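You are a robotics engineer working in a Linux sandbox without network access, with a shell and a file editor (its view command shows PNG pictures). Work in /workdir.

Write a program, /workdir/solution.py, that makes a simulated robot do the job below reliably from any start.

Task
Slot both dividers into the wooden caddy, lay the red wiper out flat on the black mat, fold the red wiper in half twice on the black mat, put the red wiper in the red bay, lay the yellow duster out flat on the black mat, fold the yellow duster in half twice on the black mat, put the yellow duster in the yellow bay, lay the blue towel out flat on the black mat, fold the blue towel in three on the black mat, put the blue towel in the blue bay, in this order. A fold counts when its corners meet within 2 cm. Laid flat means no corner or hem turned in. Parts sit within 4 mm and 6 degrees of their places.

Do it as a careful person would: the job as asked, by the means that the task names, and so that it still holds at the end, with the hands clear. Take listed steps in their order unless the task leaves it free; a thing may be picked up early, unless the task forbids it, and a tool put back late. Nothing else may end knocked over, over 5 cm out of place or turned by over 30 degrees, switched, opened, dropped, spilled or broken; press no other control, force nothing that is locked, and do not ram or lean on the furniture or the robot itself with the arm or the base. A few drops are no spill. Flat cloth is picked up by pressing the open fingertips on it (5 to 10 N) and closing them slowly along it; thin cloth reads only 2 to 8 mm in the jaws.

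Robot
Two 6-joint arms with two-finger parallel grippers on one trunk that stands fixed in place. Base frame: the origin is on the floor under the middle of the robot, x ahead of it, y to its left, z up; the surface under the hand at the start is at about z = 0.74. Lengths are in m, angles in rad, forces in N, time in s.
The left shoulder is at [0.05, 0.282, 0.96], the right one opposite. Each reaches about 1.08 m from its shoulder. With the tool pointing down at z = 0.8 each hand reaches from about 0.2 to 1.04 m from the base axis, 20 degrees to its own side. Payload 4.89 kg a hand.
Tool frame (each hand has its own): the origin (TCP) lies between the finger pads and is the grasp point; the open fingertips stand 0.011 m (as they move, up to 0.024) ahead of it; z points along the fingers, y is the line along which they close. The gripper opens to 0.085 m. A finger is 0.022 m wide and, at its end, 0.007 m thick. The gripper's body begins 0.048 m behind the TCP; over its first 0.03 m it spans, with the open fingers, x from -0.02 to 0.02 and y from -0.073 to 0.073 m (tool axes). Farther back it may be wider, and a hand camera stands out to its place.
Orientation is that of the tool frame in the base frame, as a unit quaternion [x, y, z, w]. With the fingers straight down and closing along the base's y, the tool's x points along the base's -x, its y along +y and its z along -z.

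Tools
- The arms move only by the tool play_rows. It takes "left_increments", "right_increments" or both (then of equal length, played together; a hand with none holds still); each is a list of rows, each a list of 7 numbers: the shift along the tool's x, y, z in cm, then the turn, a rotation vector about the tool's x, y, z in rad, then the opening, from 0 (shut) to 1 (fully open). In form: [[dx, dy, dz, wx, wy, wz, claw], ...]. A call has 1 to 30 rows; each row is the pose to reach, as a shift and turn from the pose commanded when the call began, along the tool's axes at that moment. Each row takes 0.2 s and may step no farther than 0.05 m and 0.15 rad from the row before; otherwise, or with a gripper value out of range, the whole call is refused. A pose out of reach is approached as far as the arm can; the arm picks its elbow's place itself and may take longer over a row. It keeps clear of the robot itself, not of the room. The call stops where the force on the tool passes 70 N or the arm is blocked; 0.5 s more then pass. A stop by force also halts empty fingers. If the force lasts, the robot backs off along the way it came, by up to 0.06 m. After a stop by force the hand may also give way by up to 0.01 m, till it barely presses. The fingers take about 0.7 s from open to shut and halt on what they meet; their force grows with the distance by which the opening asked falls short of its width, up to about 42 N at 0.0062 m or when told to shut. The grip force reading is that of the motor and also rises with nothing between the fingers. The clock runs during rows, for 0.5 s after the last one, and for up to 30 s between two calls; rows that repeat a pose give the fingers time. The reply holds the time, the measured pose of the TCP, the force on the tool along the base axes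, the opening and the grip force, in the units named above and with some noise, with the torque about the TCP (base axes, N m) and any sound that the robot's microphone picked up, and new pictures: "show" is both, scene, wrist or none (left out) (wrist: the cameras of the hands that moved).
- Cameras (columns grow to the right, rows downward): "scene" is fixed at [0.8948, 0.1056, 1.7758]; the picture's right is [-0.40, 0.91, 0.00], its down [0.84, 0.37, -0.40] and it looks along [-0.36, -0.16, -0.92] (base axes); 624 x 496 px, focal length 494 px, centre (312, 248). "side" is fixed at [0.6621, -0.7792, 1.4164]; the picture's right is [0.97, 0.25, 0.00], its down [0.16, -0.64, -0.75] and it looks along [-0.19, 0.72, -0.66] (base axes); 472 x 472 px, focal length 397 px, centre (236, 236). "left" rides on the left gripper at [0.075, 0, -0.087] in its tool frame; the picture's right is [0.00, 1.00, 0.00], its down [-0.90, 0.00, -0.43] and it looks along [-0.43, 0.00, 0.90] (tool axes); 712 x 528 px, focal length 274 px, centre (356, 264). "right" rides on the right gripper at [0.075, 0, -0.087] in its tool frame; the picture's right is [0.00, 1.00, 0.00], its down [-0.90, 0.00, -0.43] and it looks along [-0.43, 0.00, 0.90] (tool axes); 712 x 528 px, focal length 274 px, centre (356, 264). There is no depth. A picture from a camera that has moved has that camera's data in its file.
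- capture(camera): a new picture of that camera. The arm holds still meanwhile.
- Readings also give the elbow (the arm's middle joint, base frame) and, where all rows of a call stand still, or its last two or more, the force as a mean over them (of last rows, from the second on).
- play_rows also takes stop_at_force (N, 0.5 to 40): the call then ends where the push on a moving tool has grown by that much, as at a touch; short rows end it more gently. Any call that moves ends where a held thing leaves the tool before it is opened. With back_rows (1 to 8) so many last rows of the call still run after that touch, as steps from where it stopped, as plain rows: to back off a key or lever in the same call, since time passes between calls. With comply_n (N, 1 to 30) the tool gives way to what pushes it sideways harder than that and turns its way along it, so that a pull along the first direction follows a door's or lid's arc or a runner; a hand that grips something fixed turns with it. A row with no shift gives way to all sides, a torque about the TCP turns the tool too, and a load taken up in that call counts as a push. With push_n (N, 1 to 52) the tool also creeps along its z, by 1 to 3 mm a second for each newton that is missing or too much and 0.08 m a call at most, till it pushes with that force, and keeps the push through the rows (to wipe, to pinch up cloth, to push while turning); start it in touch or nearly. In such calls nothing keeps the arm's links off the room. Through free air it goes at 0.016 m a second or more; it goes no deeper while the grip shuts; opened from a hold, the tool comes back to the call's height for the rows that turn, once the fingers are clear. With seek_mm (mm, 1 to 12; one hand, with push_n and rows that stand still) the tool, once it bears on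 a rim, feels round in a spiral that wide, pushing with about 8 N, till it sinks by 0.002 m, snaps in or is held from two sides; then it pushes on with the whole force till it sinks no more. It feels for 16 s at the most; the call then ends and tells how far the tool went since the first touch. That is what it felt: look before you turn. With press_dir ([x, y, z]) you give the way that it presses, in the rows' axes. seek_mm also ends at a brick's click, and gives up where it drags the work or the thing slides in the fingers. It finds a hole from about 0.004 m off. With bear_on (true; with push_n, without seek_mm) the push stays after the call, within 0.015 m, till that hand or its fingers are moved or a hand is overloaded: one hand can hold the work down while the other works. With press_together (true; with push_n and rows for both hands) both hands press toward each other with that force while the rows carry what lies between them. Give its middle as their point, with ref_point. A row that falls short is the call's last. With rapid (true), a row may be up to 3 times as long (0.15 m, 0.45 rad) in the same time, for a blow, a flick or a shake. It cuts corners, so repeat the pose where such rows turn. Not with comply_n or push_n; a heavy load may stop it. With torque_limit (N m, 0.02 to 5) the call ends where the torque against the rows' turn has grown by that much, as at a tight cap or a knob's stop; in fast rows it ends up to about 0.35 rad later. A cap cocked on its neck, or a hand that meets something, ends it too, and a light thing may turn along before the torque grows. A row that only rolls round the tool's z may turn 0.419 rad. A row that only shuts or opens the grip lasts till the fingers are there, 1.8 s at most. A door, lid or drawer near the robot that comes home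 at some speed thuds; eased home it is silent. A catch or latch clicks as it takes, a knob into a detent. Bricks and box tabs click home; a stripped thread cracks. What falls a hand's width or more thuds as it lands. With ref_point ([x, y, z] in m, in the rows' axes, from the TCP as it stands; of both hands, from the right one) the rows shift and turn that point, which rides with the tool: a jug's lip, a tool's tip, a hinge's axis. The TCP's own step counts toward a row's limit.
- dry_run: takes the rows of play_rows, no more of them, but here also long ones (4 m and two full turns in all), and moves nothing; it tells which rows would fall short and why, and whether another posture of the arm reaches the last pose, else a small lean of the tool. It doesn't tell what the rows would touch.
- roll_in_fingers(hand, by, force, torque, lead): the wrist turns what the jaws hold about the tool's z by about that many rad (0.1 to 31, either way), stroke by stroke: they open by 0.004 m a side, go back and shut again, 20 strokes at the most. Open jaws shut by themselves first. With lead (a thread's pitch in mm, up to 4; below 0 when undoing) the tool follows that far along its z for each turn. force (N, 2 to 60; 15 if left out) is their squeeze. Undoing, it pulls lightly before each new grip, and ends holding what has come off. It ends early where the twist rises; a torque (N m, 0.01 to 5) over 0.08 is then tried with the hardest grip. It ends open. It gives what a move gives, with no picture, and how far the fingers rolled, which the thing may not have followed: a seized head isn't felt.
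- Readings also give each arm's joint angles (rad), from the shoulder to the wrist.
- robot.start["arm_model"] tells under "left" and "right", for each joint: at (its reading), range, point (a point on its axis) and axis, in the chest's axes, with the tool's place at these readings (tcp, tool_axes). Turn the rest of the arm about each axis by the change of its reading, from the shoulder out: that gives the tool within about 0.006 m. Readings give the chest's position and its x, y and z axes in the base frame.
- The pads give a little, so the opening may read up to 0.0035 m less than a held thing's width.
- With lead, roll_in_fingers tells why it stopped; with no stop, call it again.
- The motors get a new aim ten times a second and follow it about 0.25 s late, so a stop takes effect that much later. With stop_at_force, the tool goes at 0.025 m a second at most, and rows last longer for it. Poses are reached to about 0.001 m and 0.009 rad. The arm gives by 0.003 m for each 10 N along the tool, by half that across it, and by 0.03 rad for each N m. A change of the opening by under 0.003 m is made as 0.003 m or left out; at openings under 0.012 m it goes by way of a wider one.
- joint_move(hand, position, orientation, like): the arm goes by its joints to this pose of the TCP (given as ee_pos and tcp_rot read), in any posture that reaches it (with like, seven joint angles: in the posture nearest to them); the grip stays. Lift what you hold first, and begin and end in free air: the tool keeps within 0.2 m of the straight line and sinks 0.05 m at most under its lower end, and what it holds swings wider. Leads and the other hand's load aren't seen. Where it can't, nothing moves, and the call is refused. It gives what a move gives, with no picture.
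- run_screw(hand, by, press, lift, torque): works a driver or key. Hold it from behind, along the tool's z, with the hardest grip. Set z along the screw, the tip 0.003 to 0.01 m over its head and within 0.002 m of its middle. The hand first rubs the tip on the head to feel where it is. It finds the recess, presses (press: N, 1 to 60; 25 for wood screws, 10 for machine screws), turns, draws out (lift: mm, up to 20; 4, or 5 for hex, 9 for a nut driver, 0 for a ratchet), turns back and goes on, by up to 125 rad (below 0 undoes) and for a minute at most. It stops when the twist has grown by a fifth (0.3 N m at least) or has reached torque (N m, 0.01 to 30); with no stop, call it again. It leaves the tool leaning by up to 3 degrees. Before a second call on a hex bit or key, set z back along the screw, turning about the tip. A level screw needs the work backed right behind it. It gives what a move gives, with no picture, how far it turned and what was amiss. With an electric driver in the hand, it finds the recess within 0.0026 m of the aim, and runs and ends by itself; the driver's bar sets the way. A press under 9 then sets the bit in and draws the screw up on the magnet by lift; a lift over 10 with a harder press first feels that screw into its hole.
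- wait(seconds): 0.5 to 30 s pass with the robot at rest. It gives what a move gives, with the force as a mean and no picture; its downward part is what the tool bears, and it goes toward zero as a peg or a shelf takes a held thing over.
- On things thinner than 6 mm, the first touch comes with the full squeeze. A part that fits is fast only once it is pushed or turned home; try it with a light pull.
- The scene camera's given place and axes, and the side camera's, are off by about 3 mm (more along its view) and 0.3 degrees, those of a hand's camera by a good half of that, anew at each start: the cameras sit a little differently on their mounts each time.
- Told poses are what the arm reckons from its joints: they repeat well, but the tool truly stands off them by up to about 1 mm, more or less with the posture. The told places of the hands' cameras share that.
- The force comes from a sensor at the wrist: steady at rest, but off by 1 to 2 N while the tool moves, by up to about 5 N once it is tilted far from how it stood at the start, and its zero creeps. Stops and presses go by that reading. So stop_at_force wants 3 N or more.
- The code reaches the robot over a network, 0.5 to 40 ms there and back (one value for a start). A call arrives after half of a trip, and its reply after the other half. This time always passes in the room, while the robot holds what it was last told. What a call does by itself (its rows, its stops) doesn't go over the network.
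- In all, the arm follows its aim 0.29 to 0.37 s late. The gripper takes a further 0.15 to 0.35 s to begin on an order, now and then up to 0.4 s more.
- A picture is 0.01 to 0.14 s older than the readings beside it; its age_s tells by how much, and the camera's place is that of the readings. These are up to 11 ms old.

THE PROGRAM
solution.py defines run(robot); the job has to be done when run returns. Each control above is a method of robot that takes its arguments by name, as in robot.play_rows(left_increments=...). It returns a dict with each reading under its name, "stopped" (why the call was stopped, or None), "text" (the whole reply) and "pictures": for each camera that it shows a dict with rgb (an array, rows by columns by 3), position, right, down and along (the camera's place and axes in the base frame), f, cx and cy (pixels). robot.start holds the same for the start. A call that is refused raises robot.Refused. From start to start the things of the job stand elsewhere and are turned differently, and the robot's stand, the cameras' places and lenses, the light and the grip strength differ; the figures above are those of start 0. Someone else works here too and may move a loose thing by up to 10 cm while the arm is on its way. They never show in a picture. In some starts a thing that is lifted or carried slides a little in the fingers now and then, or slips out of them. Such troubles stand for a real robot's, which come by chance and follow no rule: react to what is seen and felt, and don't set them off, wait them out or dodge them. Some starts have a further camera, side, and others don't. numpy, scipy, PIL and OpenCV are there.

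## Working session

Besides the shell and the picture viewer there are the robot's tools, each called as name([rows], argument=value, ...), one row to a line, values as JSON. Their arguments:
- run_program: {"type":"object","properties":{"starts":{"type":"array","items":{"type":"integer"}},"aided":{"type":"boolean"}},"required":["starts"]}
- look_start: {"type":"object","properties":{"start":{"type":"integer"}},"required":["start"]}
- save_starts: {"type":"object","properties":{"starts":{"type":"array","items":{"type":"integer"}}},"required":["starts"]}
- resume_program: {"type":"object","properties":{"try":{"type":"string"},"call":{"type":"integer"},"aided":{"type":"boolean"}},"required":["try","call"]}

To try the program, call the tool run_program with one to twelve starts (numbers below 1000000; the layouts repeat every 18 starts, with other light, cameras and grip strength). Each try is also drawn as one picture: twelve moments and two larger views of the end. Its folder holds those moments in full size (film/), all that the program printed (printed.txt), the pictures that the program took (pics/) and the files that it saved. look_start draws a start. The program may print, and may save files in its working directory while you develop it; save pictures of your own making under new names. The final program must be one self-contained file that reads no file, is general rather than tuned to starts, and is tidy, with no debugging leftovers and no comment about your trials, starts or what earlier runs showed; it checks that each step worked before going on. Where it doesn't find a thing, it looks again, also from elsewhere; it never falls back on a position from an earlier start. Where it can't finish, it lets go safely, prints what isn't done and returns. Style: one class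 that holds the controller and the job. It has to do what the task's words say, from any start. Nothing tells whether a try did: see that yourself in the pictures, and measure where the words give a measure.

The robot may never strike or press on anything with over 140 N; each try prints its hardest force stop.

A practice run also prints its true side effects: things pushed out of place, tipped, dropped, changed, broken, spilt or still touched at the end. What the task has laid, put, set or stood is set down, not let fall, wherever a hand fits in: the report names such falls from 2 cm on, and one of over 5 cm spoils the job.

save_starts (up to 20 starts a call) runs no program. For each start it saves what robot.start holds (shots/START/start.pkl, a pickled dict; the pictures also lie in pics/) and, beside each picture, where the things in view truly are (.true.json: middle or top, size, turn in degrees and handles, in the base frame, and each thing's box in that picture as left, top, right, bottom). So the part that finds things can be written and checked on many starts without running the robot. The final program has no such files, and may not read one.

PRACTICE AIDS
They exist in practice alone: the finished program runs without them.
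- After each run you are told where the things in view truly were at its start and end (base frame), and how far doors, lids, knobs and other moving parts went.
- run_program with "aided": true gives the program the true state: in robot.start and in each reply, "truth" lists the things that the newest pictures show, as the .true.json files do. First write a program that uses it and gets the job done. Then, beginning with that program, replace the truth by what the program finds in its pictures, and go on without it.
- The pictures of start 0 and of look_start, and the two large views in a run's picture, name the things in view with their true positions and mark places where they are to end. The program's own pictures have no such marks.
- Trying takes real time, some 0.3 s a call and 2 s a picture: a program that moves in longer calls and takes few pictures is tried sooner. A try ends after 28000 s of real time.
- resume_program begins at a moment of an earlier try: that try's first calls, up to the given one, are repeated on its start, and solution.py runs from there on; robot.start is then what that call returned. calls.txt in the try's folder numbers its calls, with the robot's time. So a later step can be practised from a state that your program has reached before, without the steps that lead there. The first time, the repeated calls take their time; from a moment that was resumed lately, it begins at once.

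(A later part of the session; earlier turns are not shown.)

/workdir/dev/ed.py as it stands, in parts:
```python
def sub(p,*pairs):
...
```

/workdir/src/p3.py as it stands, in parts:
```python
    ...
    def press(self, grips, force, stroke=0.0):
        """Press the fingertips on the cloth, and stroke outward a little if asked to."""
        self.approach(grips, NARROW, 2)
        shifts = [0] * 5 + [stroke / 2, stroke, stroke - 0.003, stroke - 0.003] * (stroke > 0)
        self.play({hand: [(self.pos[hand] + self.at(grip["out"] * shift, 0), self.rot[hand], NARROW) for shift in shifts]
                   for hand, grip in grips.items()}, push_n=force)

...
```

```bash
cd /workdir/src; cat p6.py p8.py dbg.py e77.py build.py; cat ../dev/v.sh ../dev/ed.py
```

```text
    # ------------------------------------------------------------------ folding

    def ridge_grips(self, quad, share, inset, give=0.0):
        """Grips for both hands on the line that lies a share of the way in from a quad's first side."""
        first, second = (quad[i] + share * (quad[3 - i] - quad[i]) for i in (0, 1))
        line = self.unit(second - first)
        out = -self.left_of(line)
        return {hand: dict(grip, out=out, give=-out * give)
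                for hand, grip in self.abreast(first + line * inset, second - line * inset).items()}

    def take(self, grips, gap, layers=1):
        self.stage(grips)
        if not self.pinch(grips, gap, layers):
            self.put_back(grips)
            raise RuntimeError("a pinch came up empty")

    def lower_hem(self, colour):
        """The two corners that trail on the mat beyond the hands, each as the nearer hand sees it."""
        ends = []
        for hand in HANDS:
            outline = self.cloth_outline(self.picture(hand), colour, self.mat)
            if outline is None:
                raise RuntimeError(f"the {colour} cloth is not in sight")
            ends.append(outline[np.argmax(outline @ [1, 0.7 * SIDE[hand]])])
        self.hem(ends)  #D
        return np.array(ends)

    def lay_flap(self, grips, point, way, height=0.006):
        """Set a pinched ridge down with its flap pointing ahead, and draw it flat."""
        path = ((-0.005, 0.04, -0.55), (0.008, 0.023, -0.55), (0, height, -0.45), (0, height, 0))
        grips = self.trail(grips, point, way, path, step=0.015)
        self.spy('down')  #D
        self.release(grips, self.draw_gap)

    def fold_once(self, colour, outline):
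        """Hang the cloth up by its far hem, trail its lower half face down on the mat and lay the upper half back on it."""
        grips = self.ridge_grips(self.facing(self.fit_quad(outline), 0), 1 / 6, 0.014, give=0.023)
        self.take(grips, 0.048)
        middle = self.mat[:2] + [0, 0.005]
        grips = self.lift(grips, middle + AHEAD * 0.18, 0.23)
        self.tauten(0.03)
        self.carry(grips, [(middle + AHEAD * 0.18, 0, 0.21)], beat=SWING)
        self.trail(grips, middle, AHEAD, ((0.12, 0.175, 0), (-0.02, 0.085, 0)), step=0.035)
        ends = self.lower_hem(colour)
        if self.distance(*ends) < 0.228:
            self.carry(grips, [(self.runway(1, along), 0, height) for along, height in ((-0.2, 0.22), (-0.13, 0.175), (0.04, 0.05))])
            self.lay_flap(grips, middle + AHEAD * 0.065, AHEAD)
            raise RuntimeError("a lower corner is turned in")
        way = -self.left_of(self.unit(ends[0] - ends[1]))
        grips = self.carry(grips, [(ends.mean(0) - way * 0.105, self.heading(way), 0.06)], step=0.025)
        self.lay_flap(grips, self.lower_hem(colour).mean(0) - way * 0.06, way)

    def set_crease(self, quad, insets):
        """Pat a quad's first side flat, at pairs of places that lie these distances in from its ends."""
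        line = self.unit(quad[1] - quad[0])
        first, second = quad[:2] + self.left_of(line) * 0.006
        for near, far in insets:
            grips = self.abreast(first + line * near, second - line * far)
            self.stage(grips)
            self.press(grips, 8)
            self.rise()
        self.leave()

    def fold_again(self, quad):
        """Pinch up the middle of the half folded cloth and trail its two hanging flaps down together."""
        grips = self.ridge_grips(self.facing(quad, np.pi / 2), 0.5, 0.014)
        self.take(grips, 0.056, 2)
        grips = self.lift(grips, self.mat[:2] - AHEAD * 0.12, 0.14)
        self.spy('air')  #D
        path = ((-0.12, 0.12, 0.1), (-0.08, 0.1, 0.3), (-0.03, 0.08, 0.3), (0.03, 0.04, 0.3), (0.07, 0.008, 0.3), (0.11, 0.005, 0.3))
        self.let_go(self.trail(grips, self.mat[:2], AHEAD, path))

    def fold_in_three(self, quad):
        """Pinch up the line a third of the way in from a quad's first side and lay it on the opposite side."""
        grips = self.ridge_grips(quad, 1 / 3, 0.025)
        self.take(grips, 0.048)
        start, end = self.middle(grips), quad[2:].mean(0)
        way, third = self.unit(end - start), self.distance(start, end) / 2
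        path = [(-(third - 0.01) * np.cos(angle), 0.008 + (third - 0.025) * np.sin(angle), 0)
                for angle in np.linspace(0, np.pi, 9)[2:]]
        self.let_go(self.trail(grips, (start + end) / 2, way, path, step=0.02))

    def let_go(self, grips):
        """Open toward the pinched crease, so that it falls forward and the layers behind it stay put."""
        self.spy('down')  #D
        routes = {}
        for hand, grip in grips.items():
            opened = self.pos[hand] + self.at(grip["out"] * 0.008, 0.003)
            routes[hand] = [(None, None, 0.024), opened, opened, opened, opened + self.at(grip["out"] * 0.02, 0.07)]
        self.move(routes, step=0.025)
        self.leave(grips)

    def folded(self, colour, size):
        """The quad of a folded cloth, its first side facing ahead, if it has this size and clean edges."""
        outline = self.look_at_cloth(colour, (0.11, 0, 0.19))
        flaws = self.survey(colour, outline)
        sides = np.linalg.norm(flaws["quad"] - np.roll(flaws["quad"], -1, 0), axis=1)
        self.judge(sides, flaws)  #D
        if np.abs(sides - np.tile(size, 2)).max() > 0.022 or flaws["astray"] > 0.02:
            raise RuntimeError(f"the corners of the {colour} cloth do not meet")
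        return flaws["quad"]

    # ------------------------------------------------------------------ stowing

    def draw_into_bay(self, grips, colour, length, path):
        """Lift a cloth that hangs this long and trail it over the near wall of its bay, from which the path is reckoned."""
        x, y, size, _ = PATCHES[colour]
        wall, way = self.placed(self.caddy, (x - size / 2 - 0.01, y)), self.toward(self.caddy[2])
        out = grips["right"]["out"]
        start, turn = self.middle(grips), self.wrap(self.heading(way) - self.heading(out))
        self.carry(grips, [(start - out * length * back, 0, length * up + over)
                           for back, up, over in ((0.1, 0.5, 0), (0.7, 1, 0), (0.8, 1, 0.065))], step=0.03)
        grips = self.carry(grips, [(wall - way * 0.02, turn, length + over, 0.45) for over in (0.065, 0.025)], beat=SWING)
        self.spy('air')  #D
        return self.trail(grips, wall, way, path)

    def stow_packet(self, colour, quad):
        """Take a twice folded cloth by both ends of its last crease and draw it into its bay."""
        share = 1 - 0.122 / self.distance(quad[:2].mean(0), quad[2:].mean(0))
        grips = {hand: dict(grip, roll=0.1) for hand, grip in self.ridge_grips(quad, share, 0.016, give=0.019).items()}
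        self.take(grips, 0.042, 3)
        path = ((0.02, 0.105, 0.45), (0.07, 0.06, 0.35), (0.11, 0.02, 0.15), (0.135, 0.008, 0.1))
        self.let_go(self.draw_into_bay(grips, colour, 0.107, path))

    def stow_strip(self, colour, quad):
        """Take a cloth that is folded in three by one end and draw it along its bay."""
        quad = self.facing(quad, -np.pi / 2)
        end, out = quad[:2].mean(0), self.unit(quad[:2].mean(0) - quad.mean(0))
        length = 2 * self.distance(end, quad.mean(0))
        grips = {"right": dict(point=end - out * length / 6, out=out, yaw=self.heading(out) + np.pi / 2, pitch=0.0, give=-out * 0.014)}
        self.take(grips, 0.058, 3)
        drop = 0.75 * length
        grips = self.draw_into_bay(grips, colour, drop, ((0.04, drop - 0.01, 0.2), (0.15, 0.1, 0), (0.24, 0.05, -0.2)))
        way = self.toward(self.caddy[2])
        self.lay_flap(grips, self.middle(grips) + way * 0.02, way, 0.01)

    # ------------------------------------------------------------------ the job

    def put_away(self, colour):
        """Lay a cloth out flat, fold it and put it in its bay."""
        outline = self.lay_flat(colour)
        self.note('RES', 'flat', int(self.robot.clock))  #D
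        side = CLOTHS[colour][0]
        if colour == "blue":
            quad = self.facing(self.fit_quad(outline), np.pi)
            size = self.distance(*quad[:2]), self.distance(*quad[1:3]) / 3
            self.fold_in_three(quad)
            self.set_crease(self.facing(self.folded(colour, size), np.pi), [(0.02, 0.02)])
            self.stow_strip(colour, self.folded(colour, size))
        else:
            self.fold_once(colour, outline)
            self.set_crease(self.facing(self.folded(colour, (side, side / 2)), np.pi), [(0.02, 0.088), (0.088, 0.02)])
            self.fold_again(self.folded(colour, (side, side / 2)))
            self.stow_packet(colour, self.folded(colour, (side / 2, side / 2)))


import os, pickle, time, traceback
NAMES={'red':'red wiper','yellow':'yellow duster','blue':'blue towel'}
class TimeUp(BaseException): pass
class Rec:
    cap=1e9
    def __init__(s, r):
        s.r=r; s.start=r.start; s.Refused=r.Refused; s.f=open('log.txt','w'); s.n=0; s.T={}; s.take(r.start); s.clock=r.start.get('clock',0)
    def take(s,rep):
        for x in rep.get('truth') or []: s.T[x['name']]=x
    def log(s,*a):
        print(*a,file=s.f,flush=True)
    def __getattr__(s,name):
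        def call(**kw):
            if s.clock>s.cap: raise TimeUp
            try: rep=getattr(s.r,name)(**kw)
            except Exception as e:
                s.log('REFUSED',name,e); raise
            s.n+=1; s.take(rep); s.clock=rep.get('clock',s.clock)
            o={k:v for k,v in kw.items() if 'incre' not in k}
            line=f"#{s.n} {s.clock:.1f} {name if name!='play_rows' else ''}{o if o else ''}"
            for h in ('left','right'):
                if (h+'_increments' in kw or name=='wait' or kw.get('hand')==h) and h+'_ee_pos' in rep:
                    line+=f" | {h[0].upper()} {rep[h+'_ee_pos']} F{rep[h+'_wrist_force']} o{rep[h+'_opening']*1000:.1f}".replace(', ',',')
            if rep.get('stopped'): line+=' STOP '+str(rep['stopped'])[:110]
            extra=[l for l in rep.get('text','').split('\n') if not l.startswith(('clock','left_','right_','chest','left joints','right joints','stopped in','stops so far'))]
            if extra and name!='capture': line+=' TXT '+' / '.join(extra)[:300]
            s.log(line)
            for c,p in (rep.get('pictures') or {}).items():
                q=dict(p); q['rgb']=cv2.imencode('.png',p['rgb'])[1]
                pickle.dump({'pic':q,'truth':rep.get('truth')},open(f'c{s.n:03d}_{c}.pkl','wb'))
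            return rep
        return call
class Dbg(CaddyJob):
    tag=''
    def note(s,*a):
        s.robot.log('  *',*[np.round(x,4).tolist() if isinstance(x,(np.ndarray,float)) else x for x in a])
    def px(s,p): return tuple(int(round(x)) for x in ((np.array(p[:2])-s.view[1])*1000)[::-1])
    def draw(s,c,colour):
        im=np.ascontiguousarray(s.view[0][...,::-1]*255).clip(0,255).astype(np.uint8); t=s.robot.T.get(NAMES[colour]); s.lasttag=tag=s.tag; s.tag=''; s.colour=colour
        if c is not None:
            for p in c[::3]: cv2.circle(im,s.px(p),0,(255,255,255))
            for k in s.corners(c):
                if k['doubt']<4: cv2.putText(im,f"{k['doubt']:.1f}",s.px(k['point']-s.unit(sum(k['sides']))*0.02-[0,0.015]),0,0.6,(0,255,0),2,cv2.LINE_AA)
            tag+=f' A{s.area(c)*1e4:.0f}'
        if t:
            for i,p in enumerate(t['own_corners']):
                cv2.circle(im,s.px(p),3,(255,255,0),-1); cv2.putText(im,str(i),s.px(p),0,0.6,(255,255,0),2,cv2.LINE_AA)
            tag+=f" {t['lies_open']*100:.0f}%"
            s.note('truth',colour,t['lies_open'],t['top_z'],t['own_corners'])
        s.note('SEE',colour,tag)
        cv2.putText(im,f"{s.robot.n}{tag}",(5,40),0,0.65,(0,255,255),2,cv2.LINE_AA)
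        s.im=im; s.imname=f'v{s.robot.n:03d}.jpg'; cv2.imwrite(s.imname,im)
    def mark(s,text,grips):
        for g in grips:
            for w in(1,-1):
                f=g['point']+w*0.024*g['out']; n=s.left_of(g['out'])*0.011; cv2.line(s.im,s.px(f-n),s.px(f+n),(255,0,255),4)
        cv2.putText(s.im,text,(115,540),0,1.2,(255,0,255),3); cv2.imwrite(s.imname,s.im); s.note('ACT',text)
    def hung(s,view,pic,colour,top,across,found):
        s.colour=colour
        im=np.ascontiguousarray(view.transpose(1,0,2)[::-1,::-1,::-1]*255).clip(0,255).astype(np.uint8); P=lambda q:(int(round(210-q[0]*1000)),int(round(-q[1]*1000)))
        for c in found[:1]:
            for q in c[::4]: cv2.circle(im,P(q),0,(0,0,0))
        t=s.robot.T.get(NAMES[colour]); u=s.unit((top-pic['position'])[:2])
        for i,p in enumerate(t['own_corners'] if t else []):
            d=np.array(p)-pic['position']; q=pic['position']+d*((top-pic['position'])[:2]@u)/(d[:2]@u)-top
            c=(255,255,0) if (np.array(p)-top)[:2]@u<0 else (255,0,255); cv2.circle(im,P((q@across,q[2])),2,c,-1); cv2.putText(im,str(i),P((q@across,q[2])),0,0.5,c,1,cv2.LINE_AA)
        if t: s.note('HANG',top,s.yaw(s.rot['left']),s.yaw(s.rot['right']),t['own_corners'])
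        if s.tag: s.note('SEE',colour,s.tag)
        im=im[90:400,105:315].copy(); cv2.putText(im,f'{s.robot.n}{s.tag}',(2,14),0,0.5,(0,255,0),1,cv2.LINE_AA); s.tag=''
        s.imname=f'h{s.robot.n:03d}.jpg'; cv2.imwrite(s.imname,im)
    def aimed(s,hand,p,target):
        if 'seen' in target:
            f,q=target['seen']; im=cv2.imread(f); cv2.circle(im,(int(105-q[0]*1000),int(-90-q[1]*1000)),10,(0,200,0),2); cv2.imwrite(f,im)
        s.note('ACT',('Sh' if 'seen' in target else 'Lo')+f"{np.linalg.norm(target['point'])*1000:.0f}")
        return
        pic=s.picture(hand); T=np.array(s.robot.T[NAMES[s.colour]]['own_corners']); i=np.linalg.norm(T-p,axis=1).argmin()
        s.note('RES',i,np.round(s.spin(-s.yaw(s.rot[hand])).apply(T[i]-p)*1000).astype(int))
        im=pic['rgb'][...,::-1].copy(); cv2.circle(im,tuple(s.project(pic,p).astype(int).tolist()),6,(0,255,0),2)
        for q in T: cv2.circle(im,tuple(np.clip(s.project(pic,q),-99,999).astype(int).tolist()),3,(255,255,0),-1)
        cv2.imwrite(f'h{s.robot.n:03d}.jpg',im[::-1,::-1][60:460,206:506])
    way=np.array([1.,0])
    def offs(s):
        if not s.robot.T: return ''
        t=s.robot.T[NAMES[s.colour]]; T=np.array(t['own_corners']); D=np.linalg.norm(T[:,None]-T[None],axis=2)*1000; air=t['top_z']>0.84
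        Q=np.c_[-T[:,2] if air else T[:,:2]@-s.way,T[:,:2]@s.left_of(-s.way)]*1000; f=lambda v:'%d,%d'%tuple(np.round(v))
        if s.colour=='blue' or D.max()<150: txt=' '.join(f(q-Q.mean(0)) for q in Q)+('' if s.colour=='blue' or air else f' ={D.max():.0f}')
        else: txt=' '.join(f'{i}{j}:'+f(Q[i]-Q[j]) for i,j in (((0,1),(3,2)) if D[0,1]<D[0,3] else ((0,3),(1,2))))
        return txt+('' if air else f" h{(t['top_z']-0.744)*1000:.0f}")
    def spy(s,tag,way=None):
        if way is not None: s.way=way
        if not s.robot.T: return
        for cam in ('left','right','scene'):
            s.robot.T.pop(NAMES[s.colour],0); s.picture(cam)
            if NAMES[s.colour] in s.robot.T: return s.note('FOLD',tag,s.offs())
    draw_gap=0.07
    def hem(s,ends):
        t=s.robot.T.get(NAMES[s.colour]); e=''
        if t: T=np.array(t['own_corners']); T=T[np.argsort(T[:,2])[:2]]; e=f'/{s.distance(*T)*1000:.0f} e{s.distance(T.mean(0),np.mean(ends,0))*1000:.0f}'
        s.note('FOLD',f'hem a{(np.mean(ends,0)-s.mat[:2])[0]*1000:.0f} s{s.distance(*ends)*1000:.0f}{e}')
    def close(s,pic,c,txt):
        im=np.ascontiguousarray(s.top_view(pic,c,0.165,0.0005)[...,::-1]*255).clip(0,255).astype(np.uint8)
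        for p in s.robot.T[NAMES[s.colour]]['own_corners'] if s.robot.T else []:
            cv2.circle(im,tuple(int(x) for x in ((p[:2]-c[:2]+0.165)*2000)[::-1]),3,(255,255,0),-1)
        cv2.putText(im,txt,(5,650),0,1,(0,255,255),2,cv2.LINE_AA); cv2.imwrite(f'f{s.robot.n:03d}.jpg',im)
    def judge(s,sides,flaws):
        s.note('FOLD','Q'+'/'.join('%d'%x for x in sides*1000)+f" a{flaws['astray']*1000:.0f}"+s.lasttag,s.offs()); os.remove(s.imname)
        s.close(s.view[2],s.at(flaws['quad'].mean(0),s.mat[2]+0.003),s.offs())
    def inbay(s):
        c=s.at(s.placed(s.caddy,PATCHES[s.colour]),FLOOR); s.move({'left':[s.aside('left')]},**BRISK); pic=s.look_from('right',c+[0.03,0,0],TABLE+0.22)
        s.note('FOLD','BAY'+s.tag,s.offs()); s.tag=''; s.close(pic,c,s.offs())
    def held(s,tag):
        txt=tag+' F%.0f'%s.force('right')[2]
        if s.robot.T:
            s.picture('right'); pos=s.measured('right')[0]; t=min((s.robot.T[n+' divider'] for n in SLOTS if n+' divider' in s.robot.T),key=lambda t:s.distance(t['centre'],pos))
            txt+=' '+','.join('%.0f'%x for x in (t['centre']-pos)*1000)+f" t{t['tilt']} z{(t['foot_top_z'][0]-0.7)*1000:.0f}"
        s.note('RES',txt)
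STARTS=[[0.5426, 0.2492, 1.0047], [0.5435, 0.1382, 1.0821], [0.6012, 0.3192, 1.0434], [0.5409, 0.1473, 1.0404], [0.5166, 0.2174, 1.0913], [0.6286, 0.2641, 1.0818], [0.6659, 0.305, 1.0062], [0.5519, 0.0977, 1.0902], [0.6188, 0.2939, 1.0737], [0.5923, 0.3202, 1.0646], [0.6824, 0.3433, 1.0726], [0.5719, 0.2745, 1.0612], [0.5277, 0.1916, 1.0394], [0.5976, 0.3557, 0.9914], [0.5326, 0.1744, 1.0662], [0.5139, 0.2244, 1.0403], [0.658, 0.2508, 1.086], [0.598, 0.4542, 1.0277]]
def startno(robot): return int(np.argmin(np.linalg.norm(np.array(STARTS)-robot.start['left_ee_pos'],axis=1)))
def resumed(robot,E):
    r=Rec(robot); s=E(r); s.picture('left'); s.picture('scene'); s.mat=np.array(r.T['black mat']['top']); s.caddy=np.r_[r.T['wooden caddy']['centre'][:2],0]
    s.colour=min((c for c in NAMES if NAMES[c] in r.T),key=lambda c:s.distance(r.T[NAMES[c]]['centre'],s.mat)); return r,s
class E(Dbg):
    def lay_flat(s,colour):
        o=Dbg.lay_flat(s,colour); s.robot.cap=min(max(s.robot.cap,s.robot.clock+150),CAP+130); return o
def run(robot):
    k=startno(robot); r=Rec(robot); s=E(r); r.cap=CAP
    try:
        s.find_mat(); s.find_caddy()
        for name in SLOTS if DIV(k) else ():
            try: s.gauge_caddy(); s.note('RES',s.slot_divider(name),int(r.clock))
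            except RuntimeError as e: s.note('TROUBLE',e); s.go('right',gap=0.03); s.rise(height=0.2); break
        for colour in ORDER(k):
            s.colour=colour
            while True:
                try: s.put_away(colour); s.inbay(); s.note('RES','stowed',int(r.clock)); break
                except RuntimeError as e: s.set_down(e)
    except TimeUp: pass
    except Exception: r.log(traceback.format_exc())
import sys,glob
parts=''.join(open(f).read() for f in sorted(glob.glob('/workdir/src/p[0-8].py')))
if len(sys.argv)>1:
    out=parts+open('/workdir/src/dbg.py').read()+''.join(open('/workdir/src/'+f).read() for f in sys.argv[1].split('+'))
else:
    out=''.join(l for l in (parts+open('/workdir/src/p9.py').read()).splitlines(True) if not l.rstrip().endswith('#D'))
compile(out,'solution.py','exec')
open(sys.argv[2] if len(sys.argv)>2 else '/workdir/solution.py','w').write(out)
cd /workdir; python3 src/build.py $1; shift; for a in "$@"; do echo "$a" >> solution.py; done
def sub(p,*pairs):
    p='/workdir/src/'+p; s=open(p).read()
    for a,b in zip(pairs[::2],pairs[1::2]):
        if isinstance(a,tuple): i=s.index(a[0]); j=s.index(a[1],i+1) if a[1] else len(s); s=s[:i]+b+s[j:]
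        else:
            assert a in s,a
            s=s.replace(a,b)
    open(p,'w').write(s)
```

```bash
cd /workdir; python3 - <<'E'
import sys; sys.path.insert(0,'dev')
from ed import sub
sub('p3.py','* (stroke > 0)','* int(stroke > 0)')
E
cat src/fake.py; sh dev/v.sh e77.py "CAP=1330" "DIV=lambda k:1" "ORDER=lambda k:np.roll(list(NAMES),-(k%3)).tolist()"; time python3 src/fake.py 7 17 12 14 2>&1 | tail -60
```

```text
# offline smoke test: kinematic fake robot with a drawn scene; reports poses that the arm model calls out of reach
import sys,os,traceback,numpy as np,cv2
from scipy.spatial.transform import Rotation as R
sys.path.insert(0,'/workdir/dev'); from geo import *
os.makedirs('/tmp/f',exist_ok=True); os.chdir('/tmp/f'); S=solution
RGB={'red':(180,45,40),'yellow':(200,160,20),'blue':(40,80,160)}
class F:
    class Refused(Exception): pass
    def __init__(s,k):
        s.start,T=load(k); s.st=dict(s.start); s.st.pop('pictures'); s.mat=np.array(T['black mat']['top']); s.cad=np.r_[s.mat[:2]+[.055,-.35],0]; s.rng=np.random.default_rng(k); s.bad=set(); s.n={}; s.calls=set()
    def play_rows(s,**kw):
        P={}; names=[f.name for f in traceback.extract_stack()]; s.calls|=set(names); where='/'.join([n for n in names if n not in('play','move','go','call','play_rows','carry','trail')][-2:])
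        for h in('left','right'):
            rows=kw.get(h+'_increments'); r=R.from_quat(s.st[h+'_tcp_rot']); P[h]=[(np.array(s.st[h+'_ee_pos']),r)]*30
            if not rows: continue
            assert 1<=len(rows)<=30; a=np.vstack([np.zeros(7),rows]); m=3 if kw.get('rapid') else 1
            assert np.linalg.norm(np.diff(a[:,:3],axis=0),axis=1).max()<=5*m+1e-6, 'step'
            rs=R.from_rotvec(a[:,3:6]); assert (rs[:-1].inv()*rs[1:]).magnitude().max()<=0.15*m,'turn'
            assert a[:,6].min()>=0 and a[:,6].max()<=1
            P[h]=[(s.st[h+'_ee_pos']+r.apply(x[:3])/100,r*q) for x,q in zip(a[1:],rs[1:])]; n=len(rows)
            if not all(J.reaches(h,*p) for p in P[h]): s.bad.add('reach '+h+' '+where)
            s.st[h+'_ee_pos']=np.round(P[h][-1][0],4).tolist(); s.st[h+'_tcp_rot']=P[h][-1][1].as_quat().tolist(); s.st[h+'_opening']=max(0.003,a[-1,6]*0.085)
        if min(J.clearance({h:P[h][i] for h in P}) for i in range(n-1,-1,-2))<0.002: s.bad.add('touch '+where)
        s.st['clock']+=0.5+0.2*n; s.st['stopped']=None; s.st['text']=''
        return dict(s.st)
    def capture(s,camera):
        h=camera; r=R.from_quat(s.st[h+'_tcp_rot']); fr=[f for f,_ in traceback.walk_stack(sys._getframe())]; names=[f.f_code.co_name for f in fr]; loc={k:v for f in fr[:0:-1] for k,v in f.f_locals.items()}
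        p=dict(rgb=np.full((528,712,3),170,np.uint8),f=274,cx=356,cy=264,position=s.st[h+'_ee_pos']+r.apply([.075,0,-.087]),right=r.apply([0,1,0]),down=r.apply([-.9025,0,-.4307]),along=r.apply([-.4307,0,.9025]))
        def poly(P,c):
            if ((P-p['position'])@p['along']).min()>.02: cv2.fillPoly(p['rgb'],[np.int32(J.project(p,P)*16)],c,cv2.LINE_AA,4)
        def box(pose,b,z,c): poly(np.c_[J.placed(np.array(pose),J.box_corners(b)),[z]*4],c)
        col=loc.get('colour','red'); m=np.r_[s.mat[:2],0]
        if r.apply([0,0,1])[2]>-0.5:
            o=S.OTHER[h]; poly(s.st[o+'_ee_pos']+R.from_quat(s.st[o+'_tcp_rot']).apply([[0,0,0],[.06,0,.24],[0,.02,.34],[-.03,.05,.25]]),RGB[col])
        else:
            box(m,(0,0,.33,.33),.744,(60,60,62)); box(s.cad,S.CADDY,.746,(200,165,120))
            for c,b in S.PATCHES.items(): box(s.cad,b,.746,RGB[c])
            for n,x in (('long',.29),('short',.25)): box(s.cad,(x,0,.006,max(S.SLOTS[n][2:])),.796,(105,75,55))
            if 'folded' in names: box(m+[.06,0,.05],(0,0,*loc['size'][::-1]),.746,RGB[col])
            elif 'lower_hem' in names: box(m+[.06,0,.05],(0,0,.12,.25),.746,RGB[col])
            elif 'look_at_cloth' in names:
                n=s.n[col]=s.n.get(col,0)+1
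                if n<=2: box(m+{'red':(.26,0,.3),'yellow':(.42,0,.3),'blue':(.22,.28,.3)}[col],(0,0,.1,.17),.746,RGB[col])
                else:
                    q=J.placed(m+[0,0,s.rng.uniform(-.15,.15)],J.box_corners((0,0,*S.CLOTHS[col])))+s.rng.normal(0,.005*(n<9),(4,2))
                    if n<6: q=np.vstack([q[1:],q[0]*.84+q[3]*.16,q[0]*.84+q[1]*.16])
                    poly(np.c_[q,[.746]*len(q)],RGB[col])
        return {'pictures':{camera:p}}
for k in map(int,sys.argv[1:]):
    f=F(k); S.run(f)
    L=open('log.txt').read().split('\n'); print(k,int(f.st['clock']),'; '.join(l[4:60].replace('ACT ','') for l in L if l.startswith(('  * ACT','  * TROUBLE')))[:300],f.bad); print('\n'.join(l for l in L if l and not l.startswith(('#','  * ')))[-700:],end='')
7 664 S; Sh247; W; F; W; s1:10; s5:8; s0:14; S; Sh248; W; F; W; S; Sh247; W; F; W; s5:7 set()
17 655 S; Sh247; W; F; W; F; S; Sh247; W; F; W; s5:18; S; Sh247; W; F; W {'reach left open_up/drag_down', 'reach left spread_out/drag_down', 'reach left spread_out/tauten', 'reach left release/rise', 'reach left pinch/approach', 'reach left lay_flat/pinch', 'reach left spread_out/lift', 'reach left drag_down/release'}
12 673 S; Sh247; W; F; W; S; Sh247; W; F; W; s0:10; s5:12; s2:11; S; Sh247; W; F; W; F {'reach left stow_packet/let_go', 'reach left let_go/leave'}
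14 636 S; Sh247; W; F; W; s5:10; S; Sh247; W; F; W; S; Sh247; W; F; W set()
real	0m40.576s
user	0m41.011s
sys	0m1.675s
```

```bash
cd /workdir; sh dev/v.sh e77.py "CAP=330" "DIV=lambda k:k%2==0" "ORDER=lambda k:np.roll(list(NAMES),-(k%3)).tolist()"
```

```text
(no output)
```

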